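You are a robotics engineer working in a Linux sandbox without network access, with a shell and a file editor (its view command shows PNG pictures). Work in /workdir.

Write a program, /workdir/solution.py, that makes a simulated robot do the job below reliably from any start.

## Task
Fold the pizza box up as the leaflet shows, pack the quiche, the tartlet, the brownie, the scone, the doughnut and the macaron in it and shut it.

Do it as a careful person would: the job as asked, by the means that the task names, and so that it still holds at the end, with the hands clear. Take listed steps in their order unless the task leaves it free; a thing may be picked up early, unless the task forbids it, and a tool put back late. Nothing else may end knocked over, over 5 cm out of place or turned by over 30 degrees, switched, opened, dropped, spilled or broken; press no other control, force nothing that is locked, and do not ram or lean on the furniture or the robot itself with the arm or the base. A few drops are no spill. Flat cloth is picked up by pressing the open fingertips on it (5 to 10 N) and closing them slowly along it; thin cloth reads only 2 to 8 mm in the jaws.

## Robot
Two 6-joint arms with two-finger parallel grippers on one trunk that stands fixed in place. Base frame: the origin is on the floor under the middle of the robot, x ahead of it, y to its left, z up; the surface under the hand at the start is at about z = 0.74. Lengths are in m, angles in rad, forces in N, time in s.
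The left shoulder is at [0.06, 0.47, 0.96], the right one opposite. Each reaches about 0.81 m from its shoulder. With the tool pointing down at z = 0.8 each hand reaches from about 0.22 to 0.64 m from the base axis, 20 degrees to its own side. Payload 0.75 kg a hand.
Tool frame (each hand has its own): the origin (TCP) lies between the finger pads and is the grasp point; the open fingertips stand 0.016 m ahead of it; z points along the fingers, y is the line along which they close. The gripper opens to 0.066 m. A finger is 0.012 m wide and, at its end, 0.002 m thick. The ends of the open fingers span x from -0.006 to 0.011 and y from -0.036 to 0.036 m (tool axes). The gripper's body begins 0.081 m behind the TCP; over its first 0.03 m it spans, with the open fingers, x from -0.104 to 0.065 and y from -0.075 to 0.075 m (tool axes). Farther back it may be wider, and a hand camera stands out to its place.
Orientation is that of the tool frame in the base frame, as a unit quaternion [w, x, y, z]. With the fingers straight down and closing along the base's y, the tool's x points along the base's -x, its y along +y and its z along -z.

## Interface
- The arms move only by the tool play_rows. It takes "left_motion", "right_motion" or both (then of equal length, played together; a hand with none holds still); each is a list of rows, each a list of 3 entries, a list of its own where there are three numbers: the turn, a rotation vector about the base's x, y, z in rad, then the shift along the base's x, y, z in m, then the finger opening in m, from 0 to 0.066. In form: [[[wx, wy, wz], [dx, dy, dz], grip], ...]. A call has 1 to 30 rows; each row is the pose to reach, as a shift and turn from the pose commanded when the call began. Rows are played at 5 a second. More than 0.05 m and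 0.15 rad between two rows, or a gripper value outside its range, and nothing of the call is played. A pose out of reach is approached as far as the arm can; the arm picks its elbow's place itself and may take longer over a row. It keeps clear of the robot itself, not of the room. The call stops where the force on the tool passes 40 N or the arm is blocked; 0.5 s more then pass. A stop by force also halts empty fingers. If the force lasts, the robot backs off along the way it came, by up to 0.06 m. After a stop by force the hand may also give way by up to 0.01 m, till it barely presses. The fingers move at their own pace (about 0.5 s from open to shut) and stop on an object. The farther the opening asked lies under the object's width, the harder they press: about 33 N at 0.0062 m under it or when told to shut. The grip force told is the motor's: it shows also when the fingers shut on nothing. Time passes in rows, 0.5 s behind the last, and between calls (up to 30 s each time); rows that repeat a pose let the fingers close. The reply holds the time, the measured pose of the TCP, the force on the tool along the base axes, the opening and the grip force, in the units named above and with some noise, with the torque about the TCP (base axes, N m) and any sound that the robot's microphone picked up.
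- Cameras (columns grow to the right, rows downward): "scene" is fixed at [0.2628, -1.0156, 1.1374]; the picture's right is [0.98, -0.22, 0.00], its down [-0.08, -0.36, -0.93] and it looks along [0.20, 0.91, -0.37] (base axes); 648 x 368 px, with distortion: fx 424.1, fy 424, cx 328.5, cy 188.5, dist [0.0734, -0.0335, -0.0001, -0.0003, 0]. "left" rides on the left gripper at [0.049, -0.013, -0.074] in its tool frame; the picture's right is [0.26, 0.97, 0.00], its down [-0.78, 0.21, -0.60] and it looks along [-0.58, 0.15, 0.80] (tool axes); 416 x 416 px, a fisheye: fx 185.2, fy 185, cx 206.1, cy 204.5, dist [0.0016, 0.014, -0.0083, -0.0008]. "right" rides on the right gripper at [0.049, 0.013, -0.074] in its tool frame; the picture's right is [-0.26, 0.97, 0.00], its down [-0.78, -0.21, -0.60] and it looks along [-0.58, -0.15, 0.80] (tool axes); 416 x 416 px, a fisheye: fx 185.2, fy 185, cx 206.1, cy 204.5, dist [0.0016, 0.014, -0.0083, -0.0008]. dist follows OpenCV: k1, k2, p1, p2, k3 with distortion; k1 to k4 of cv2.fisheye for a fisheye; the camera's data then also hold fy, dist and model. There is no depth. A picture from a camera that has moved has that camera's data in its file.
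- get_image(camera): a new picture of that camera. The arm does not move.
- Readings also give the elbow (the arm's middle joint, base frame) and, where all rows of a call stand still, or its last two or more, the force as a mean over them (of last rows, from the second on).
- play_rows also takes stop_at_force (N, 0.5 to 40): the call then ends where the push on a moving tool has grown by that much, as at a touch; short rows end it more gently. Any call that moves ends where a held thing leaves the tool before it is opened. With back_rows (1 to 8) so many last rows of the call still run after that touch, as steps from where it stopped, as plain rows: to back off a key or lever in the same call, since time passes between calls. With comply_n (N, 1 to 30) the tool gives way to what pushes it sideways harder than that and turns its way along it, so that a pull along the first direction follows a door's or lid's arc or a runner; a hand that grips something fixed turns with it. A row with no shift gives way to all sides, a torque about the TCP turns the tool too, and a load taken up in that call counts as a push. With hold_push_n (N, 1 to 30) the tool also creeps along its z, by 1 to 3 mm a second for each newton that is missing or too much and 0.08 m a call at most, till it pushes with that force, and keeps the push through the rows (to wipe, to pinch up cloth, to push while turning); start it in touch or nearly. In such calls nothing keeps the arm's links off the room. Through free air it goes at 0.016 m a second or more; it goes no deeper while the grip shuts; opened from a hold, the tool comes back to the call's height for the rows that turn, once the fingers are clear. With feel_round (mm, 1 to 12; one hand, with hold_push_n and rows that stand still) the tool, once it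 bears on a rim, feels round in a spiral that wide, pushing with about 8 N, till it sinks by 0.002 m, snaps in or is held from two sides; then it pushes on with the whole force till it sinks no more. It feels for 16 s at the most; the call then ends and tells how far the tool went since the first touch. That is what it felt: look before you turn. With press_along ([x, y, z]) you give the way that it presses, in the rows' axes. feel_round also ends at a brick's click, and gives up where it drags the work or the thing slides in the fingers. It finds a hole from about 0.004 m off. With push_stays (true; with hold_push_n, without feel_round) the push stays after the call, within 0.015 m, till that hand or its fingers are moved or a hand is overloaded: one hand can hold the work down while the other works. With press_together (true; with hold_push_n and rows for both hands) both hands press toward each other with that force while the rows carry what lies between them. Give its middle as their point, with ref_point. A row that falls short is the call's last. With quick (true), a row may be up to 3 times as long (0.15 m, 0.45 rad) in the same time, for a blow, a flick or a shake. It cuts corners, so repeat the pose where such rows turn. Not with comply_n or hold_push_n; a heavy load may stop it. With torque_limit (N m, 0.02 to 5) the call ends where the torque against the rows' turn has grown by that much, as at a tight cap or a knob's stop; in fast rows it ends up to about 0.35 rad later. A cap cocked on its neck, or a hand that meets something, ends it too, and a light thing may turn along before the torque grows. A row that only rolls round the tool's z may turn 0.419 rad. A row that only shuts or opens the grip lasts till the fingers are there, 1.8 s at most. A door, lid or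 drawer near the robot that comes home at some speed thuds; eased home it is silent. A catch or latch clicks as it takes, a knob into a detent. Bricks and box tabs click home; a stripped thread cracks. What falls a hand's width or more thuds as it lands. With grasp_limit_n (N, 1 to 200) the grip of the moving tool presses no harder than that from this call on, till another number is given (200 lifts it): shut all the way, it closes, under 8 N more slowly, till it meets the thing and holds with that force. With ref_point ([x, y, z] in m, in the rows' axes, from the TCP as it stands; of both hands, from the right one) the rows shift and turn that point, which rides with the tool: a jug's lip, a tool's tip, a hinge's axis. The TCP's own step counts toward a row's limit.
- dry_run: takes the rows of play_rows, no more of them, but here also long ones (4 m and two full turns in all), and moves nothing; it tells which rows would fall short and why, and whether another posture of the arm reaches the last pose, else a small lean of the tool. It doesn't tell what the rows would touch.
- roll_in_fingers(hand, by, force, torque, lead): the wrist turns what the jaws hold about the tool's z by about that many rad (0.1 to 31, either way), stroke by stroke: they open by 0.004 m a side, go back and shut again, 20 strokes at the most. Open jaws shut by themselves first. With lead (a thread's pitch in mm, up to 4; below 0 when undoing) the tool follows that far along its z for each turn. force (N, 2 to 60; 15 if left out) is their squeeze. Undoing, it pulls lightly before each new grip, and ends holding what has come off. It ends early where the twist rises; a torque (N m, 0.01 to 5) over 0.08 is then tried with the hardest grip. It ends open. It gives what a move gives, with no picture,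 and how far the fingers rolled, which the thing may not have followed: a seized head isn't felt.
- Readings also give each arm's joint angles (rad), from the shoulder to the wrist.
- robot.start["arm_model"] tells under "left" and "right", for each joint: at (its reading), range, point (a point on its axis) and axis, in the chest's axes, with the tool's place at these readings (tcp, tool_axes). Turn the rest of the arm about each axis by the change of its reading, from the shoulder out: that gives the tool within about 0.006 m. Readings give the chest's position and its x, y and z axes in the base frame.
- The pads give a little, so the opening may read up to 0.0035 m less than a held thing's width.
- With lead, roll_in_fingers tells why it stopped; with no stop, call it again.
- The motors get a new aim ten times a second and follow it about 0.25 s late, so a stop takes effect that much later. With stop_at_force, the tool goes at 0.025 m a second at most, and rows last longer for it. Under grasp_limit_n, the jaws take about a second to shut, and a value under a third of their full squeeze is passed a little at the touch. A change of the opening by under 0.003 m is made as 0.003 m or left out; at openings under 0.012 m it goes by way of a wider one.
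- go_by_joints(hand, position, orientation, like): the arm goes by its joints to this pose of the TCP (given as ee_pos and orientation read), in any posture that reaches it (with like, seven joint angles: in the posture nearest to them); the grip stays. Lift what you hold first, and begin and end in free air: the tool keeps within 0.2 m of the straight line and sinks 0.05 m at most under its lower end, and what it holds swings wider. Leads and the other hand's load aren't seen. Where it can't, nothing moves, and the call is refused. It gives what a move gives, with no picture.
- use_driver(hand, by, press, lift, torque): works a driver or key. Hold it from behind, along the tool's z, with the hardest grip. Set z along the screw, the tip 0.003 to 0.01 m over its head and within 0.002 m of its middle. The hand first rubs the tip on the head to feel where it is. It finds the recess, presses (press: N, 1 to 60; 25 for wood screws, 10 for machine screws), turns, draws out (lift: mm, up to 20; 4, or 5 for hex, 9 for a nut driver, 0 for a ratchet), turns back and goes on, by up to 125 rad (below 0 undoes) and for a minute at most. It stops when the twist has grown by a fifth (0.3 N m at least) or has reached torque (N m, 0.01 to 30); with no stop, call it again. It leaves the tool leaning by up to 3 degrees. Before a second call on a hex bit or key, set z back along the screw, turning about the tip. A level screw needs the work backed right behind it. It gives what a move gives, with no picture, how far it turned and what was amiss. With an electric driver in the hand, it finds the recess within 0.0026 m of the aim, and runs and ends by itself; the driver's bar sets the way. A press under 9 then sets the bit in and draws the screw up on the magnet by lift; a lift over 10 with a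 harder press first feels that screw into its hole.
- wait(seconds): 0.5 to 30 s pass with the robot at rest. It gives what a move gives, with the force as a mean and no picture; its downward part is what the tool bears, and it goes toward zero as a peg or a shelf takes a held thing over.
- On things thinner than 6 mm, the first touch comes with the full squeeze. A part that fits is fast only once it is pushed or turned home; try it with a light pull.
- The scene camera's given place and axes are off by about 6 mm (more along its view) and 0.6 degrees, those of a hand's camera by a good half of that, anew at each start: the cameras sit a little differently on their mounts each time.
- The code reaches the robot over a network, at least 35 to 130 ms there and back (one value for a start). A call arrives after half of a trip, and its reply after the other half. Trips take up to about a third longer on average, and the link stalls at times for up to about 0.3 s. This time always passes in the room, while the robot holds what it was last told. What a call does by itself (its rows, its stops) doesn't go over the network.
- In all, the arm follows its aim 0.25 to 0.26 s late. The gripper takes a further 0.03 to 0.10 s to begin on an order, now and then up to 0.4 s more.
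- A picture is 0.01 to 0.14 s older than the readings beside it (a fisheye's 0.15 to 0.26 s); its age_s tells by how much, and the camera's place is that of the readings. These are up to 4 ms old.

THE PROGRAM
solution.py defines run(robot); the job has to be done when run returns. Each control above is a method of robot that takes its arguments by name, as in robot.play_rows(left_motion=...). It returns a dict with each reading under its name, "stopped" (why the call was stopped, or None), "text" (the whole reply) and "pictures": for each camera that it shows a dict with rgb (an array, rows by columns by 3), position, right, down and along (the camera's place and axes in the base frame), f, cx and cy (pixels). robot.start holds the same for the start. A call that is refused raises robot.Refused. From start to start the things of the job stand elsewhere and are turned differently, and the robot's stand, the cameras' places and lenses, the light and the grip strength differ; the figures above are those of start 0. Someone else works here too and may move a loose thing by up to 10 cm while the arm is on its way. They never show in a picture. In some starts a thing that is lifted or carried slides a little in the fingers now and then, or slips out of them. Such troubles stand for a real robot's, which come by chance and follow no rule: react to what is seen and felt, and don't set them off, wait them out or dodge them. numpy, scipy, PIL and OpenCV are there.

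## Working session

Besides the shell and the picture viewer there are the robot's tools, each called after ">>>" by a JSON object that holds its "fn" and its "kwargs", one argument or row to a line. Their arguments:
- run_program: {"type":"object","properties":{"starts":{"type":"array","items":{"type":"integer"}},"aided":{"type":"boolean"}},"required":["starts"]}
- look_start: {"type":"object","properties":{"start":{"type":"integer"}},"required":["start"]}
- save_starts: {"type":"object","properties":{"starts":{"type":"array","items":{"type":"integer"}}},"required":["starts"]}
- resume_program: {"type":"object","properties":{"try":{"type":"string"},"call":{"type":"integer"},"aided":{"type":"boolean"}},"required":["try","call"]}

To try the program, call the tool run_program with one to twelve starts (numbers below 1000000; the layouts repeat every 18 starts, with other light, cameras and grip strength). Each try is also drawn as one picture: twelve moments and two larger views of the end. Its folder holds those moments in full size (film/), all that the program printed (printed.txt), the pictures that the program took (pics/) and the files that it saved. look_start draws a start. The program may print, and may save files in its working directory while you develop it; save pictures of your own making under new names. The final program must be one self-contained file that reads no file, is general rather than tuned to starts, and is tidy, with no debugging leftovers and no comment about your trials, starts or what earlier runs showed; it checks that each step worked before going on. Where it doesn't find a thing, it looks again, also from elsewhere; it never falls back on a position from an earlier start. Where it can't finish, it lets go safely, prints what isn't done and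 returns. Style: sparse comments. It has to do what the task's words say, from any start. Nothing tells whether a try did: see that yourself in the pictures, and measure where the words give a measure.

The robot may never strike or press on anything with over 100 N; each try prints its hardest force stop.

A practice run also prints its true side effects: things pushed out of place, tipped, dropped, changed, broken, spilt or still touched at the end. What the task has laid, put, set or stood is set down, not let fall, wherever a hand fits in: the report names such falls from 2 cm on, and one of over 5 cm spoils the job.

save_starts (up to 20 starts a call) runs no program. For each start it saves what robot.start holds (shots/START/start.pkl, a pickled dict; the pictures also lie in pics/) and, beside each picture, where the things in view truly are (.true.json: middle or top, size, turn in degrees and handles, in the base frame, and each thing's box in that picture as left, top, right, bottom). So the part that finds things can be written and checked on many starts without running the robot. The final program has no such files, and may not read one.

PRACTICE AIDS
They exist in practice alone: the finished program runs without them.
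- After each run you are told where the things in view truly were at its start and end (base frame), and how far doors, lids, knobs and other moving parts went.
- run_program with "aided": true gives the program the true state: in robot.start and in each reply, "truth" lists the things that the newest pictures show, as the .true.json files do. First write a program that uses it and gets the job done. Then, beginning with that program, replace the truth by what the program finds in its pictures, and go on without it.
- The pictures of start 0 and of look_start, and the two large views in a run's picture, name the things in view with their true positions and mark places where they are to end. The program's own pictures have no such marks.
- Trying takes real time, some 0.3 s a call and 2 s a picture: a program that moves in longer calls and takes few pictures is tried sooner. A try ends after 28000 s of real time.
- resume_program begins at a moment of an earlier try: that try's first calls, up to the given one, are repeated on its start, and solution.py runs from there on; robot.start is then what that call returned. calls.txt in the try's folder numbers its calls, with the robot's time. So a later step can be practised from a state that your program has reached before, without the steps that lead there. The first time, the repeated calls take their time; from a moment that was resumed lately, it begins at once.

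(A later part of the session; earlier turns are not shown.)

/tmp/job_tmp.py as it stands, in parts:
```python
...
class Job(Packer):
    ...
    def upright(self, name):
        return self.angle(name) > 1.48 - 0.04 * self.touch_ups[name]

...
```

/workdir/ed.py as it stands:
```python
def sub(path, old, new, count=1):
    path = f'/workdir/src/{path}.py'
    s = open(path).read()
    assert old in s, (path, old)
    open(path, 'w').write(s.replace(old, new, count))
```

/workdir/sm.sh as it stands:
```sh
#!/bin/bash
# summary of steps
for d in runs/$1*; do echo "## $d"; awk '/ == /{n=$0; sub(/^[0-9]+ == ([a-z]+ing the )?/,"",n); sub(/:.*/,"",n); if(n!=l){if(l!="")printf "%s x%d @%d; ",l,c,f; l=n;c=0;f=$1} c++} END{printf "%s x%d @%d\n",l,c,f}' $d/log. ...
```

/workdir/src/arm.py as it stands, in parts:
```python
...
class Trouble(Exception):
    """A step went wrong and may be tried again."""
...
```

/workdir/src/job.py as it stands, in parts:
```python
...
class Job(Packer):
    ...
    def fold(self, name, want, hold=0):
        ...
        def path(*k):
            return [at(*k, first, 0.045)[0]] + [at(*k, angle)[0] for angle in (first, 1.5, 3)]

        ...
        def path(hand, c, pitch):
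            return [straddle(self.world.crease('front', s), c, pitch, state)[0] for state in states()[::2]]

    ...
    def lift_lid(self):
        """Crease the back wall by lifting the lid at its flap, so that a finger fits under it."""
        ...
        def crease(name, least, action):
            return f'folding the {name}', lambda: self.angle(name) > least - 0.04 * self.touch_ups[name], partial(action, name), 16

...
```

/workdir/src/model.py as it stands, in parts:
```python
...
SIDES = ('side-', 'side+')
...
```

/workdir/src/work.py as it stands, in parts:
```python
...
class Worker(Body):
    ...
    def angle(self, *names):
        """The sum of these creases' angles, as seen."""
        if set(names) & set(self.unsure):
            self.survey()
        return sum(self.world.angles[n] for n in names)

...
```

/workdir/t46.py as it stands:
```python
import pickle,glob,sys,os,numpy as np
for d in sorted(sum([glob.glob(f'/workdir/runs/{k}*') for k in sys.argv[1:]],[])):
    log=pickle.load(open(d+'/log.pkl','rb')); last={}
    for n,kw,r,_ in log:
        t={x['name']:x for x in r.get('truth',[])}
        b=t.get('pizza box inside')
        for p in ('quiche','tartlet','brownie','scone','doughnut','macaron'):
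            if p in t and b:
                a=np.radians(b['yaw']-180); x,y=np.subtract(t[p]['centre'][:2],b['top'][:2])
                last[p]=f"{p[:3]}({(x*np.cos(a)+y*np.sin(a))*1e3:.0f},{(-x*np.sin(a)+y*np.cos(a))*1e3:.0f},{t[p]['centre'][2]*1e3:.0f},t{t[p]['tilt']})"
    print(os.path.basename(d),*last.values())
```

```bash
cd /workdir; python3 - <<'E'
import sys; sys.path.insert(0,'/workdir')
from ed import sub
sub('job', "self.fold(name, 1.8 + 0.15 * self.touch_ups[name])", "self.fold(name, 1.92 + 0.1 * self.touch_ups[name])")
sub('job', "('folding the flap', lambda: self.angle('flap') > 0.94 - 0.05 * self.touch_ups['flap'], partial(self.flap, 'flap'), 16),",
 "crease('flap', 0.96, self.flap),")
sub('job', """            return f'folding the {name}', lambda: self.angle(name) > least, partial(action, name), 16
""", """            return f'folding the {name}', lambda: self.angle(name) > least - 0.04 * self.touch_ups[name], partial(action, name), 16
""")
sub('job', """                *[(f'folding the {name}', partial(self.upright, name), partial(self.side, name), 16) for name in SIDES],
""", """                *[crease(name, 1.48, self.side) for name in SIDES],
""")
sub('job', """    def upright(self, name):
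        return self.angle(name) > 1.48 - 0.04 * self.touch_ups[name]

""", "")
sub('job', """        self.fold(name, 3.1)
""", """        self.fold(name, 3.1)
        self.touch_ups[name] += 0.5 * (self.angle(name) > 1.35)
""")
sub('job', """                return self.lift_lid()
""", """                return self.lift_lid()
            if self.angle('flap') < 0.55:
                raise Trouble('the flap has opened out too far to be tucked in')
""")
E
grep -n "upright" src/*.py | grep -v _v | head; sed -n '/def shut/,/def leave_lid/p;/def steps/,$p' src/job.py; ./mk.py main
```

```text
src/f4.py:88:    B.play(h, [straddle(W, *jaws((.002, .019), t, w=.01), *how)[0] for t in (-.1, -.05, 0, 0)], 0.0); full(B, 'upright', h)
src/job.py:68:        """Hold a side upright as a stop for the front wall, and bring the left hand to the second state of the plan."""
    def shut(self):
        ajar = self.angle('back', 'lid') > 2.85
        if not ajar:
            if self.angle('back', 'lid') < 0.1:
                return self.lift_lid()
            if self.angle('flap') < 0.55:
                raise Trouble('the flap has opened out too far to be tucked in')
            if self.angle('back', 'lid') < 1.6:
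                self.put(*PACKING)
            if self.angle('back', 'lid') < 2.6:
                self.hold_wall(12)
        try:
            if not ajar:
                self.swing_lid()
            at = self.reach_lid()
            if not ajar:
                self.tuck(at)
            self.follow(at, [pressing(lid, force) for lid, force in ((1.42, 2), (1.52, 4), (1.61, 7))], 0)
            self.take(self.robot.wait(seconds=15))
        except Trouble as trouble:
            print(f'shutting the lid: {trouble}')
        self.leave_lid()

    def leave_lid(self):
    def steps(self):
        """Each step's name, its test, its action and the tries that it is given."""
        def crease(name, least, action):
            return f'folding the {name}', lambda: self.angle(name) > least - 0.04 * self.touch_ups[name], partial(action, name), 16

        return [('finding the box', lambda: self.board is not None, self.begin, 3),
                *[crease(name, 1.48, self.side) for name in SIDES],
                *[crease(name, 1.42, self.ear) for name in EARS],
                ('locking the front wall', self.wall_locked, self.front_wall, 10),
                crease('flap', 0.96, self.flap),
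                *[crease(name, 1.48, self.wing) for name in ('wing-', 'wing+')],
                ('folding the back wall', lambda: self.angle('back', 'lid') > 0.14, self.lift_lid, 6),
                *[(f'packing the {name}', partial(self.packed, name), partial(self.pack, name), 5) for name in PASTRIES],
                ('shutting the lid', self.lid_shut, self.shut, 5)]

    def work(self):
        """Go through the steps till one can't be done; tells which are left."""
        left = list(dropwhile(lambda step: self.attempt(*step), self.steps()))
        for action, hand in product((self.clear, self.park), HANDS):
            with suppress(Trouble, self.robot.Refused):
                action(hand)
        return [what for what, *_ in left]
```

```bash
cd /workdir && ls && wc -l src/*.py && head -c 600 solution.py
```

```text
__pycache__
an1.py
an10.py
an11.py
an12.py
an2.py
an3.py
an4.py
an5.py
an6.py
an7.py
an8.py
an9.py
chk.py
core.py
deck.pkl
dv.py
ed.py
fin.py
fit0.pkl
fit0.py
fit1.pkl
fit1.py
geo.py
kin.py
lay.py
lg.sh
lib.py
map1.py
mk.py
p1.py
pics
runs
shots
sm.sh
sol_110.py
solution.py
src
st.sh
start0
t1.py
t10.py
t11.py
t12.py
t13.py
t14.py
t15.py
t16.py
t17.py
t18.py
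t19.py
t2.py
t20.py
t21.py
t22.py
t23.py
t24.py
t25.py
t26.py
t27.py
t28.py
t29.py
t3.py
t30.py
t31.py
t32.py
t33.py
t34.py
t35.py
t36.py
t37.py
t38.py
t39.py
t4.py
t40.py
t41.py
t42.py
t43.py
t44.py
t45.py
t46.py
t47.py
t48.py
t49.py
t5.py
t6.py
t7.py
t8.py
t9.py
v
wl.sh
   287 src/arm.py
   129 src/arm_v1.py
   198 src/arm_v2.py
   285 src/arm_v5.py
   169 src/base.py
    86 src/dev.py
    62 src/devlog.py
    11 src/e10.py
    22 src/e11.py
     7 src/e12.py
    23 src/e13.py
    20 src/e14.py
    18 src/e15.py
    24 src/e16.py
     6 src/e17.py
    13 src/e18.py
     9 src/e19.py
     6 src/e20.py
     9 src/e21.py
    26 src/e22.py
    16 src/e23.py
    13 src/e24.py
    13 src/e25.py
    16 src/e26.py
     6 src/e27.py
    16 src/e28.py
    20 src/e29.py
     7 src/e30.py
     6 src/e31.py
    37 src/e32.py
    28 src/e33.py
    37 src/e34.py
    47 src/exp1.py
    45 src/exp2.py
    26 src/exp3.py
    26 src/exp4.py
    33 src/exp5.py
    29 src/exp6.py
    70 src/exp7.py
    73 src/exp8.py
    25 src/exp9.py
   121 src/f1.py
    75 src/f2.py
     7 src/f3.py
    92 src/f4.py
   113 src/f5.py
   160 src/f6.py
   253 src/fold.py
   244 src/fold_v1.py
   259 src/fold_v2.py
   244 src/fold_v3.py
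   246 src/fold_v4.py
   251 src/fold_v5.py
    62 src/food.py
   416 src/job.py
   332 src/job_v1.py
   341 src/job_v2.py
   369 src/job_v3.py
   402 src/job_v4.py
   404 src/job_v5.py
     7 src/m2.py
    21 src/m3.py
     6 src/m4.py
     5 src/main.py
   109 src/model.py
   138 src/pack.py
     5 src/run.py
   459 src/track.py
   273 src/track_v1.py
   395 src/track_v2.py
   290 src/work.py
   290 src/work_v5.py
     5 src/x1.py
     7 src/x10.py
     8 src/x2.py
    17 src/x4.py
    15 src/x5.py
    14 src/x6.py
    25 src/x7.py
    57 src/x8.py
    10 src/x9.py
  8546 total
import re
from contextlib import suppress
from functools import partial
from itertools import dropwhile, product

import numpy as np
import cv2
from scipy.spatial.transform import Rotation as Rot

HANDS = ('left', 'right')
SIGN = {'left': -1.0, 'right': 1.0}
SHOULDER = {'left': np.array([0.06, 0.47, 0.96]), 'right': np.array([0.06, -0.47, 0.96])}
UPPER, BEND, FORE, HAND = 0.3059, np.arctan2(0.06, 0.3), 0.3, 0.1997
Q_LOW = np.array([-3.05, -1.81, 0.04, -3.05, -1.83, -3.05])
Q_HIGH = np.array([3.05, 1.22, 3.10, 3.05, 2.19, 3.05])
EX, EY, EZ = np.eye(3)


def vec(*a):
    return np.array(a, float
```

>>> {"fn": "run_program", "kwargs": {
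  "starts": [21,25,22,28,50,71],
  "aided": true
}}

```text
start 21: the program ran to its end; ended at 1340 s after 823 calls; force stops 0; side effects: none; picture: runs/124_start21/film.png
truly, at the start (base frame, m): pizza box middle [0.415, -0.166, 0.741], turned 151.0 degrees; quiche middle [0.541, 0.125, 0.759], turned 76.0 degrees; pizza box inside top [0.415, -0.168, 0.743], turned 151.0 degrees; tartlet middle [0.561, 0.205, 0.759], turned 76.0 degrees; brownie middle [0.461, 0.145, 0.76], turned 76.0 degrees; scone middle [0.481, 0.225, 0.763], turned 76.0 degrees; doughnut middle [0.382, 0.165, 0.761], turned 76.0 degrees; macaron middle [0.402, 0.245, 0.761], turned 76.0 degrees; pizza box right side middle [0.309, -0.108, 0.741], turned to 0.0 degrees (shut 90.0, open 0.0); pizza box right front ear middle [0.371, 0.004, 0.741], turned to 0.0 degrees (shut 90.0, open 0.0); pizza box front wall middle [0.477, -0.055, 0.741], turned to -0.0 degrees (shut 90.0, open 0.0); pizza box right back ear middle [0.248, -0.218, 0.741], turned to 0.0 degrees (shut 90.0, open 0.0); pizza box wall top middle [0.49, -0.03, 0.741], turned to -0.0 degrees (shut 90.0, open 0.0); pizza box back wall middle [0.354, -0.277, 0.741], turned to -0.0 degrees (shut 90.0, open 0.0); pizza box inner wall middle [0.504, -0.006, 0.741], turned to 0.0 degrees (shut 90.0, open 0.0); pizza box left side middle [0.522, -0.225, 0.741], turned to 0.0 degrees (shut 90.0, open 0.0)
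truly, at the end (base frame, m): pizza box middle [0.363, -0.055, 0.741], turned 178.0 degrees; pizza box inside top [0.363, -0.056, 0.743], turned 178.0 degrees; pizza box right back ear middle [0.292, -0.151, 0.767], turned to 89.4 degrees (shut 90.0, open 0.0); pizza box back wall middle [0.36, -0.157, 0.767], turned to 87.6 degrees (shut 90.0, open 0.0); pastry board middle [0.471, 0.184, 0.745], turned 76.0 degrees; pizza box lid middle [0.363, -0.062, 0.788], turned to 94.3 degrees (shut 90.0, open 0.0); pizza box right lid wing middle [0.273, -0.056, 0.768], turned to 95.6 degrees (shut 90.0, open 0.0); pizza box wall top middle [0.366, 0.044, 0.791], turned to 90.6 degrees (shut 90.0, open 0.0); pizza box right side middle [0.267, -0.052, 0.767], turned to 89.6 degrees (shut 90.0, open 0.0); pizza box front wall middle [0.366, 0.047, 0.767], turned to 89.5 degrees (shut 90.0, open 0.0); pizza box inner wall middle [0.366, 0.04, 0.767], turned to 89.0 degrees (shut 90.0, open 0.0); pizza box left side middle [0.46, -0.057, 0.767], turned to 89.6 degrees (shut 90.0, open 0.0)
truly, parts that move: pizza box right side turns from 90 (shut) to 0 (open) degrees: 0 at the start, 0 to 138.1 on the way, 89.6 at the end; pizza box right front ear turns from 90 (shut) to 0 (open) degrees: 0 at the start, -7.2 to 172 on the way, 89.6 at the end; pizza box front wall turns from 90 (shut) to 0 (open) degrees: -0 at the start, -0.2 to 91.3 on the way, 89.5 at the end; pizza box right back ear turns from 90 (shut) to 0 (open) degrees: 0 at the start, -7.2 to 172 on the way, 89.4 at the end; pizza box wall top turns from 90 (shut) to 0 (open) degrees: -0 at the start, -0.3 to 96.9 on the way, 90.6 at the end; pizza box back wall turns from 90 (shut) to 0 (open) degrees: -0 at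 the start, -1.9 to 90.5 on the way, 87.6 at the end; pizza box inner wall turns from 90 (shut) to 0 (open) degrees: 0 at the start, 0 to 110.8 on the way, 89 at the end; pizza box left side turns from 90 (shut) to 0 (open) degrees: 0 at the start, 0 to 137.7 on the way, 89.6 at the end
822 calls, cpu 117
  touch 4
  lid edges 82 95
  shapes (185, 89.0, 93.0, 85.0) (151, 98.0, 62.0, 42.0)
LEFT []

start 25: the program ran to its end; ended at 1149 s after 718 calls; force stops 0; side effects: none; picture: runs/124_start25/film.png
truly, at the start (base frame, m): pizza box middle [0.384, -0.092, 0.741], turned -148.0 degrees; quiche middle [0.605, 0.345, 0.759], turned 154.0 degrees; pizza box inside top [0.385, -0.094, 0.743], turned -148.0 degrees; tartlet middle [0.532, 0.382, 0.759], turned 154.0 degrees; brownie middle [0.569, 0.272, 0.76], turned 154.0 degrees; scone middle [0.496, 0.308, 0.763], turned 154.0 degrees; doughnut middle [0.533, 0.198, 0.761], turned 154.0 degrees; macaron middle [0.459, 0.235, 0.761], turned 154.0 degrees; pizza box front wall middle [0.318, 0.016, 0.741], turned to -0.0 degrees (shut 90.0, open 0.0); pizza box wall top middle [0.303, 0.04, 0.741], turned to -0.0 degrees (shut 90.0, open 0.0); pizza box right side middle [0.28, -0.156, 0.741], turned to 0.0 degrees (shut 90.0, open 0.0); pizza box right front ear middle [0.214, -0.047, 0.741], turned to -0.0 degrees (shut 90.0, open 0.0); pizza box inner wall middle [0.288, 0.064, 0.741], turned to 0.0 degrees (shut 90.0, open 0.0); pizza box left side middle [0.488, -0.028, 0.741], turned to 0.0 degrees (shut 90.0, open 0.0); pizza box left front ear middle [0.421, 0.08, 0.741], turned to -0.0 degrees (shut 90.0, open 0.0); pizza box back wall middle [0.45, -0.2, 0.741], turned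 to -0.0 degrees (shut 90.0, open 0.0)
truly, at the end (base frame, m): pizza box inside top [0.37, -0.046, 0.743], turned -179.0 degrees; pizza box right back ear middle [0.303, -0.144, 0.767], turned to 89.4 degrees (shut 90.0, open 0.0); pizza box back wall middle [0.372, -0.147, 0.767], turned to 87.6 degrees (shut 90.0, open 0.0); pastry board middle [0.532, 0.29, 0.745], turned 154.0 degrees; pizza box wall top middle [0.369, 0.054, 0.792], turned to 89.1 degrees (shut 90.0, open 0.0); pizza box lid middle [0.37, -0.052, 0.788], turned to 94.4 degrees (shut 90.0, open 0.0); pizza box right lid wing middle [0.278, -0.05, 0.768], turned to 87.9 degrees (shut 90.0, open 0.0); pizza box front wall middle [0.369, 0.057, 0.767], turned to 89.4 degrees (shut 90.0, open 0.0); pizza box right side middle [0.274, -0.046, 0.767], turned to 89.6 degrees (shut 90.0, open 0.0); pizza box inner wall middle [0.369, 0.05, 0.767], turned to 90.1 degrees (shut 90.0, open 0.0); pizza box left side middle [0.467, -0.043, 0.767], turned to 89.6 degrees (shut 90.0, open 0.0)
truly, parts that move: pizza box front wall turns from 90 (shut) to 0 (open) degrees: -0 at the start, -0.1 to 91.1 on the way, 89.4 at the end; pizza box wall top turns from 90 (shut) to 0 (open) degrees: -0 at the start, -0.3 to 97.9 on the way, 89.1 at the end; pizza box right side turns from 90 (shut) to 0 (open) degrees: 0 at the start, 0 to 138.6 on the way, 89.6 at the end; pizza box right front ear turns from 90 (shut) to 0 (open) degrees: -0 at the start, -8.4 to 172 on the way, 89.6 at the end; pizza box inner wall turns from 90 (shut) to 0 (open) degrees: 0 at the start, -0.1 to 111.7 on the way, 90.1 at the end; pizza box left side turns from 90 (shut) to 0 (open) degrees: 0 at the start, 0 to 137.9 on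 the way, 89.6 at the end; pizza box left front ear turns from 90 (shut) to 0 (open) degrees: -0 at the start, -6.8 to 172 on the way, 89.6 at the end; pizza box back wall turns from 90 (shut) to 0 (open) degrees: -0 at the start, -2.1 to 90.5 on the way, 87.6 at the end
718 calls, cpu 96
  stop right in row 3 (right hand): the held thing left the tool;
  lid edges 36 37
  shapes (244, 88.0, 93.0, 85.0) (237, 96.0, 83.0, 86.0)
LEFT []

start 22: the program ran to its end; ended at 1185 s after 745 calls; force stops 0; side effects: none; picture: runs/124_start22/film.png
truly, at the start (base frame, m): pizza box middle [0.445, -0.257, 0.741], turned -155.0 degrees; quiche middle [0.6, 0.196, 0.759], turned 101.0 degrees; pizza box inside top [0.445, -0.259, 0.743], turned -155.0 degrees; tartlet middle [0.583, 0.276, 0.759], turned 101.0 degrees; brownie middle [0.519, 0.179, 0.76], turned 101.0 degrees; scone middle [0.503, 0.26, 0.763], turned 101.0 degrees; doughnut middle [0.439, 0.163, 0.761], turned 101.0 degrees; macaron middle [0.423, 0.243, 0.761], turned 101.0 degrees; pastry board middle [0.511, 0.219, 0.745], turned 101.0 degrees; pizza box inner wall middle [0.368, -0.091, 0.741], turned to 0.0 degrees (shut 90.0, open 0.0); pizza box right front ear middle [0.281, -0.192, 0.741], turned to -0.0 degrees (shut 90.0, open 0.0); pizza box wall top middle [0.38, -0.116, 0.741], turned to -0.0 degrees (shut 90.0, open 0.0); pizza box front wall middle [0.392, -0.142, 0.741], turned to -0.0 degrees (shut 90.0, open 0.0); pizza box left front ear middle [0.502, -0.091, 0.741], turned to -0.0 degrees (shut 90.0, open 0.0); pizza box right side middle [0.334, -0.308, 0.741], turned to 0.0 degrees (shut 90.0, open 0.0); pizza box left side middle [0.555, -0.206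, 0.741], turned to 0.0 degrees (shut 90.0, open 0.0)
truly, at the end (base frame, m): pizza box middle [0.364, -0.046, 0.741], turned 179.0 degrees; pizza box inside top [0.364, -0.047, 0.743], turned 179.0 degrees; pizza box right back ear middle [0.293, -0.142, 0.767], turned to 89.4 degrees (shut 90.0, open 0.0); pizza box back wall middle [0.362, -0.148, 0.767], turned to 87.6 degrees (shut 90.0, open 0.0); pizza box wall top middle [0.366, 0.053, 0.791], turned to 91.9 degrees (shut 90.0, open 0.0); pastry board middle [0.511, 0.219, 0.745], turned 101.0 degrees; pizza box lid middle [0.364, -0.053, 0.788], turned to 94.3 degrees (shut 90.0, open 0.0); pizza box right lid wing middle [0.274, -0.048, 0.768], turned to 96.6 degrees (shut 90.0, open 0.0); pizza box front wall middle [0.367, 0.056, 0.767], turned to 89.5 degrees (shut 90.0, open 0.0); pizza box right side middle [0.267, -0.043, 0.767], turned to 89.6 degrees (shut 90.0, open 0.0); pizza box inner wall middle [0.366, 0.05, 0.767], turned to 88.5 degrees (shut 90.0, open 0.0); pizza box lid flap middle [0.366, 0.045, 0.764], turned to 84.0 degrees (shut 90.0, open 0.0); pizza box left side middle [0.461, -0.048, 0.767], turned to 89.6 degrees (shut 90.0, open 0.0)
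truly, parts that move: pizza box inner wall turns from 90 (shut) to 0 (open) degrees: 0 at the start, 0 to 109.7 on the way, 88.5 at the end; pizza box right front ear turns from 90 (shut) to 0 (open) degrees: -0 at the start, -11.7 to 171.7 on the way, 89.6 at the end; pizza box wall top turns from 90 (shut) to 0 (open) degrees: -0 at the start, -0.3 to 98.2 on the way, 91.9 at the end; pizza box front wall turns from 90 (shut) to 0 (open) degrees: -0 at the start, -0 to 91.3 on the way, 89.5 at the end; pizza box left front ear turns from 90 (shut) to 0 (open) degrees: -0 at the start, -5.1 to 172 on the way, 89.6 at the end; pizza box right side turns from 90 (shut) to 0 (open) degrees: 0 at the start, 0 to 140.2 on the way, 89.6 at the end; pizza box left side turns from 90 (shut) to 0 (open) degrees: 0 at the start, 0 to 137 on the way, 89.6 at the end; pizza box back wall turns from 90 (shut) to 0 (open) degrees: -0 at the start, -9.7 to 90.5 on the way, 87.6 at the end
745 calls, cpu 101
  stop right in row 3 (right hand): the held thing left the tool;
  lid edges 79 80
  shapes (173, 88.0, 93.0, 85.0) (117, 85.0, 81.0, 87.0)
LEFT []

start 28: the program ran to its end; ended at 1220 s after 727 calls; force stops 0; side effects: none; picture: runs/124_start28/film.png
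truly, at the start (base frame, m): pizza box middle [0.389, -0.093, 0.741], turned 155.0 degrees; quiche middle [0.562, 0.382, 0.759], turned -174.0 degrees; pizza box inside top [0.388, -0.095, 0.743], turned 155.0 degrees; tartlet middle [0.481, 0.373, 0.759], turned -174.0 degrees; brownie middle [0.571, 0.3, 0.76], turned -174.0 degrees; scone middle [0.489, 0.292, 0.763], turned -174.0 degrees; doughnut middle [0.579, 0.219, 0.761], turned -174.0 degrees; macaron middle [0.498, 0.21, 0.761], turned -174.0 degrees; pizza box right side middle [0.278, -0.042, 0.741], turned to 0.0 degrees (shut 90.0, open 0.0); pizza box right front ear middle [0.332, 0.074, 0.741], turned to -0.0 degrees (shut 90.0, open 0.0); pizza box front wall middle [0.442, 0.022, 0.741], turned to -0.0 degrees (shut 90.0, open 0.0); pizza box right back ear middle [0.225, -0.156, 0.741], turned to 0.0 degrees (shut 90.0, open 0.0); pizza box wall top middle [0.454, 0.048, 0.741], turned to -0.0 degrees (shut 90.0, open 0.0); pizza box inner wall middle [0.466, 0.073, 0.741], turned to 0.0 degrees (shut 90.0, open 0.0); pizza box back wall middle [0.335, -0.208, 0.741], turned to -0.0 degrees (shut 90.0, open 0.0); pastry board middle [0.53, 0.296, 0.745], turned -174.0 degrees
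truly, at the end (base frame, m): pizza box inside top [0.369, -0.048, 0.743], turned -180.0 degrees; pizza box back wall middle [0.369, -0.149, 0.767], turned to 87.6 degrees (shut 90.0, open 0.0); pastry board middle [0.53, 0.296, 0.745], turned -174.0 degrees; pizza box wall top middle [0.368, 0.052, 0.792], turned to 90.3 degrees (shut 90.0, open 0.0); pizza box lid middle [0.369, -0.054, 0.788], turned to 94.4 degrees (shut 90.0, open 0.0); pizza box right lid wing middle [0.276, -0.051, 0.768], turned to 87.9 degrees (shut 90.0, open 0.0); pizza box right side middle [0.272, -0.047, 0.767], turned to 89.6 degrees (shut 90.0, open 0.0); pizza box front wall middle [0.368, 0.055, 0.767], turned to 89.4 degrees (shut 90.0, open 0.0); pizza box inner wall middle [0.368, 0.048, 0.767], turned to 88.9 degrees (shut 90.0, open 0.0); pizza box left side middle [0.465, -0.046, 0.767], turned to 89.6 degrees (shut 90.0, open 0.0)
truly, parts that move: pizza box right side turns from 90 (shut) to 0 (open) degrees: 0 at the start, 0 to 137.5 on the way, 89.6 at the end; pizza box right front ear turns from 90 (shut) to 0 (open) degrees: -0 at the start, -6.1 to 172 on the way, 89.6 at the end; pizza box front wall turns from 90 (shut) to 0 (open) degrees: -0 at the start, -0.1 to 91.1 on the way, 89.4 at the end; pizza box right back ear turns from 90 (shut) to 0 (open) degrees: 0 at the start, -6 to 172 on the way, 89.5 at the end; pizza box wall top turns from 90 (shut) to 0 (open) degrees: -0 at the start, -0.2 to 96.4 on the way, 90.3 at the end; pizza box inner wall turns from 90 (shut) to 0 (open) degrees: 0 at the start, 0 to 109.1 on the way, 88.9 at the end; pizza box back wall turns from 90 (shut) to 0 (open) degrees: -0 at the start, -1.3 to 90.5 on the way, 87.6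 at the end; pizza box left side turns from 90 (shut) to 0 (open) degrees: 0 at the start, 0 to 136.3 on the way, 89.6 at the end
727 calls, cpu 93
  stop right in row 3 (right hand): the held thing left the tool;
  lid edges 42 44
  shapes (206, 88.0, 93.0, 85.0) (194, 101.0, 80.0, 87.0)
LEFT []

start 50: the program ran to its end; ended at 1312 s after 813 calls; force stops 1, the hardest at 40 N; side effects: none; picture: runs/124_start50/film.png
truly, at the start (base frame, m): pizza box middle [0.448, -0.256, 0.741], turned 166.0 degrees; quiche middle [0.541, 0.11, 0.759], turned 98.0 degrees; pizza box inside top [0.448, -0.258, 0.743], turned 166.0 degrees; tartlet middle [0.529, 0.192, 0.759], turned 98.0 degrees; brownie middle [0.459, 0.099, 0.76], turned 98.0 degrees; scone middle [0.448, 0.18, 0.763], turned 98.0 degrees; doughnut middle [0.378, 0.087, 0.761], turned 98.0 degrees; macaron middle [0.367, 0.168, 0.761], turned 98.0 degrees; pastry board middle [0.454, 0.139, 0.745], turned 98.0 degrees; pizza box right front ear middle [0.36, -0.103, 0.741], turned to -0.0 degrees (shut 90.0, open 0.0); pizza box right side middle [0.33, -0.227, 0.741], turned to 0.0 degrees (shut 90.0, open 0.0); pizza box front wall middle [0.478, -0.133, 0.741], turned to -0.0 degrees (shut 90.0, open 0.0); pizza box wall top middle [0.485, -0.106, 0.741], turned to -0.0 degrees (shut 90.0, open 0.0); pizza box inner wall middle [0.492, -0.078, 0.741], turned to 0.0 degrees (shut 90.0, open 0.0); pizza box right back ear middle [0.3, -0.35, 0.741], turned to 0.0 degrees (shut 90.0, open 0.0); pizza box back wall middle [0.418, -0.379, 0.741], turned to -0.0 degrees (shut 90.0, open 0.0)
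truly, at the end (base frame, m): pizza box middle [0.363, -0.072, 0.741], turned 179.0 degrees; pizza box inside top [0.363, -0.073, 0.743], turned 179.0 degrees; pizza box back wall middle [0.361, -0.174, 0.767], turned to 87.6 degrees (shut 90.0, open 0.0); pizza box lid middle [0.363, -0.079, 0.788], turned to 94.3 degrees (shut 90.0, open 0.0); pizza box right lid wing middle [0.272, -0.074, 0.768], turned to 93.6 degrees (shut 90.0, open 0.0); pizza box right side middle [0.266, -0.069, 0.767], turned to 89.6 degrees (shut 90.0, open 0.0); pastry board middle [0.454, 0.139, 0.745], turned 98.0 degrees; pizza box wall top middle [0.365, 0.027, 0.792], turned to 89.5 degrees (shut 90.0, open 0.0); pizza box left side middle [0.46, -0.074, 0.767], turned to 89.6 degrees (shut 90.0, open 0.0); pizza box front wall middle [0.365, 0.03, 0.767], turned to 89.4 degrees (shut 90.0, open 0.0); pizza box inner wall middle [0.365, 0.023, 0.767], turned to 89.6 degrees (shut 90.0, open 0.0)
truly, parts that move: pizza box right front ear turns from 90 (shut) to 0 (open) degrees: -0 at the start, -7 to 172 on the way, 89.6 at the end; pizza box right side turns from 90 (shut) to 0 (open) degrees: 0 at the start, 0 to 138 on the way, 89.6 at the end; pizza box front wall turns from 90 (shut) to 0 (open) degrees: -0 at the start, -0.4 to 91.3 on the way, 89.4 at the end; pizza box wall top turns from 90 (shut) to 0 (open) degrees: -0 at the start, -0.3 to 98.3 on the way, 89.5 at the end; pizza box inner wall turns from 90 (shut) to 0 (open) degrees: 0 at the start, 0 to 110.3 on the way, 89.6 at the end; pizza box right back ear turns from 90 (shut) to 0 (open) degrees: 0 at the start, -7 to 172 on the way, 89.4 at the end; pizza box back wall turns from 90 (shut) to 0 (open)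 degrees: -0 at the start, -1.8 to 90.5 on the way, 87.6 at the end; pizza box left side turns from 90 (shut) to 0 (open) degrees: 0 at the start, 0 to 137.9 on the way, 89.6 at the end
813 calls, cpu 110
  doubts {'wing+': (91, 91)}
  lid edges 36 36
  shapes (161, 88.0, 93.0, 85.0) (124, 86.0, 82.0, 14.0)
LEFT []

start 71: the program ran to its end; ended at 1305 s after 786 calls; force stops 0; side effects: none; picture: runs/124_start71/film.png
truly, at the start (base frame, m): pizza box middle [0.394, -0.216, 0.741], turned 166.0 degrees; quiche middle [0.491, 0.295, 0.759], turned -146.0 degrees; pizza box inside top [0.394, -0.217, 0.743], turned 166.0 degrees; tartlet middle [0.423, 0.249, 0.759], turned -146.0 degrees; brownie middle [0.537, 0.227, 0.76], turned -146.0 degrees; scone middle [0.468, 0.181, 0.763], turned -146.0 degrees; doughnut middle [0.582, 0.158, 0.761], turned -146.0 degrees; macaron middle [0.514, 0.113, 0.761], turned -146.0 degrees; pastry board middle [0.503, 0.204, 0.745], turned -146.0 degrees; pizza box right front ear middle [0.306, -0.063, 0.741], turned to -0.0 degrees (shut 90.0, open 0.0); pizza box right side middle [0.276, -0.187, 0.741], turned to 0.0 degrees (shut 90.0, open 0.0); pizza box front wall middle [0.424, -0.092, 0.741], turned to -0.0 degrees (shut 90.0, open 0.0); pizza box wall top middle [0.431, -0.065, 0.741], turned to -0.0 degrees (shut 90.0, open 0.0); pizza box inner wall middle [0.437, -0.038, 0.741], turned to 0.0 degrees (shut 90.0, open 0.0); pizza box right back ear middle [0.247, -0.31, 0.741], turned to 0.0 degrees (shut 90.0, open 0.0); pizza box left front ear middle [0.542, -0.12, 0.741], turned to -0.0 degrees (shut 90.0, open 0.0)
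truly, at the end (base frame, m): pizza box inside top [0.366, -0.052, 0.743], turned 179.0 degrees; pizza box back wall middle [0.363, -0.152, 0.767], turned to 87.6 degrees (shut 90.0, open 0.0); pizza box lid middle [0.366, -0.057, 0.788], turned to 94.4 degrees (shut 90.0, open 0.0); pizza box right lid wing middle [0.273, -0.052, 0.768], turned to 87.9 degrees (shut 90.0, open 0.0); pastry board middle [0.503, 0.204, 0.745], turned -146.0 degrees; pizza box wall top middle [0.368, 0.049, 0.792], turned to 89.9 degrees (shut 90.0, open 0.0); pizza box right side middle [0.269, -0.047, 0.767], turned to 89.6 degrees (shut 90.0, open 0.0); pizza box front wall middle [0.368, 0.052, 0.767], turned to 89.4 degrees (shut 90.0, open 0.0); pizza box inner wall middle [0.368, 0.045, 0.767], turned to 89.3 degrees (shut 90.0, open 0.0); pizza box lid flap middle [0.368, 0.04, 0.764], turned to 85.4 degrees (shut 90.0, open 0.0); pizza box left side middle [0.463, -0.052, 0.767], turned to 89.6 degrees (shut 90.0, open 0.0)
truly, parts that move: pizza box right front ear turns from 90 (shut) to 0 (open) degrees: -0 at the start, -4.5 to 172 on the way, 89.6 at the end; pizza box right side turns from 90 (shut) to 0 (open) degrees: 0 at the start, 0 to 136.7 on the way, 89.6 at the end; pizza box front wall turns from 90 (shut) to 0 (open) degrees: -0 at the start, -0.3 to 91.2 on the way, 89.4 at the end; pizza box wall top turns from 90 (shut) to 0 (open) degrees: -0 at the start, -0.2 to 96.3 on the way, 89.9 at the end; pizza box inner wall turns from 90 (shut) to 0 (open) degrees: 0 at the start, 0 to 109.7 on the way, 89.3 at the end; pizza box right back ear turns from 90 (shut) to 0 (open) degrees: 0 at the start, -4.5 to 168.9 on the way, 89.5 at the end; pizza box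 left front ear turns from 90 (shut) to 0 (open) degrees: -0 at the start, -6.7 to 172 on the way, 89.6 at the end; pizza box back wall turns from 90 (shut) to 0 (open) degrees: -0 at the start, -2.1 to 90.5 on the way, 87.6 at the end
786 calls, cpu 106
  lid edges 40 40
  stop left in row 3 (left hand): the held thing left the tool; 
  shapes (181, 88.0, 94.0, 85.0) (128, 89.0, 33.0, 8.0)
LEFT []
```

```bash
cd /workdir && ./sm.sh 124 | cut -c1-260; python3 t42.py 124 flap | cut -c1-200; python3 t46.py 124 | cut -c1-250
```

```text
## runs/124_start21
box x1 @0; side- x5 @0; side+ x5 @106; back ear- x2 @209; back ear+ x1 @287; front ear+ x1 @306; front ear- x1 @334; front wall x2 @371; flap x2 @485; wing- x3 @533; wing+ x4 @590; back wall x1 @661; quiche x1 @691; tartlet x1 @703; brownie x1 @715; scone x1 @
      1 LEFT []
      1 folding the back ear-: the ear is in the way
      1 folding the front ear-: row 14 (row 14: the arm would meet the other arm; short by 0.01 m and 0.0 rad)
      1 looking again: row 1 (row 1: joint 2 at its end (1 is at the shoulder); short by 0.043 m and 0.105 rad)
      1 looking again: row 3 (row 3: joint 2 at its end (1 is at the shoulder); short by 0.045 m and 0.105 rad)
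10
## runs/124_start22
box x1 @0; side- x4 @0; side+ x5 @93; back ear- x2 @185; back ear+ x1 @241; front ear+ x1 @262; front ear- x1 @287; front wall x2 @311; flap x2 @423; wing- x3 @467; wing+ x3 @521; back wall x1 @578; quiche x1 @609; tartlet x1 @621; brownie x1 @635; scone x1 @6
      1 LEFT []
      1 folding the back ear-: the ear is in the way
9
## runs/124_start25
box x1 @0; side- x4 @0; side+ x4 @97; back ear- x1 @180; back ear+ x1 @207; front ear+ x1 @228; front ear- x1 @253; front wall x2 @277; flap x2 @393; wing- x2 @442; wing+ x3 @484; back wall x1 @542; quiche x1 @583; tartlet x1 @597; brownie x1 @609; scone x1 @6
      1 LEFT []
10
## runs/124_start28
box x1 @0; side- x4 @0; side+ x5 @93; back ear- x1 @181; back ear+ x1 @206; front ear+ x1 @228; front ear- x1 @254; front wall x2 @279; flap x2 @391; wing- x4 @436; wing+ x3 @503; back wall x1 @559; quiche x1 @591; tartlet x1 @605; brownie x1 @618; scone x1 @6
      1 LEFT []
7
## runs/124_start50
box x1 @0; side- x5 @0; side+ x4 @119; back ear- x1 @196; back ear+ x1 @222; front ear+ x1 @249; front ear- x1 @276; front wall x3 @301; flap x3 @461; wing- x3 @525; wing+ x3 @578; back wall x1 @633; quiche x1 @663; tartlet x2 @675; brownie x1 @701; scone x1 @
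      1 LEFT []
      1 folding the side-: stopped in row 3 (right hand): the force on the tool passed its limit at 40 N (the readings
12
## runs/124_start71
box x1 @0; side- x5 @0; side+ x5 @94; back ear- x1 @193; back ear+ x1 @220; front ear+ x1 @242; front ear- x1 @271; front wall x3 @295; flap x2 @451; wing- x3 @496; wing+ x3 @555; back wall x1 @615; quiche x1 @648; tartlet x1 @660; brownie x1 @674; scone x1 @6
      1 LEFT []
9
## 124_start21
485 flap c/d3a12>3 4:4/d-4a14 22:23/d-3a15>3 40:42/d-3a16 57:62/d-1a16 =29
515 flap 61:66/d5a24 93:101/d8a24 110:112/d4a24 =59
## 124_start22
423 flap c/d1a15 4:4/d-3a21>3 22:22/d-2a22 40:41/d-2a22 57:60/d-1a22 =27
455 flap 60:58/d4a21 92:95/d9a20 110:109/d5a19 =58
## 124_start25
393 flap c/d5a13>4 4:3/d-2a15 22:22/d-2a16 40:41/d0a16 57:60/d0a16 =28
423 flap 61:60/d3a23 93:97/d7a23 110:111/d4a22 =60
## 124_start28
391 flap c/d3a16 4:4/d-1a16 22:22/d-1a17 40:40/d0a17 57:58/d0a17 =26
423 flap 58:57/d3a21 90:96/d9a20 110:117/d9a20 =63
## 124_start50
461 flap c/d0a13 4:None/d-3a13 22:None/d16a14 =None
484 flap c/d-1a15>4 4:4/d-4a15 22:22/d-3a17>3 40:41/d-3a18 57:60/d-1a19 =27
505 flap 61:58/d4a22 92:96/d7a23 110:110/d4a23 =58
## 124_start71
451 flap c/d1a17 4:4/d-1a18 22:22/d-1a19 40:41/d-1a19 57:59/d0a19 =26
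482 flap 59:58/d3a23 90:100/d8a24 110:119/d10a21 =62
124_start21 qui(40,-62,752,t0) tar(-37,-62,752,t0) bro(40,-4,753,t0) sco(-38,-7,756,t0) dou(34,43,754,t0) mac(-38,46,754,t0)
124_start22 qui(38,-61,752,t0) tar(-36,-62,752,t0) bro(38,-6,753,t0) sco(-32,-4,756,t0) dou(35,40,754,t0) mac(-40,43,754,t0)
124_start25 qui(37,-65,752,t0) tar(-33,-70,752,t0) bro(35,-12,753,t0) sco(-38,-8,756,t0) dou(36,37,754,t0) mac(-38,43,754,t0)
124_start28 qui(35,-61,752,t0) tar(-38,-61,752,t0) bro(34,-9,753,t0) sco(-36,-10,756,t0) dou(32,41,754,t0) mac(-38,49,754,t0)
124_start50 qui(41,-65,752,t0) tar(-36,-63,752,t0) bro(36,-8,753,t0) sco(-37,-7,756,t0) dou(38,44,754,t0) mac(-37,49,754,t0)
124_start71 qui(41,-54,752,t0) tar(-35,-60,752,t0) bro(37,-4,753,t0) sco(-33,-5,756,t0) dou(36,46,754,t0) mac(-37,52,754,t0)
```

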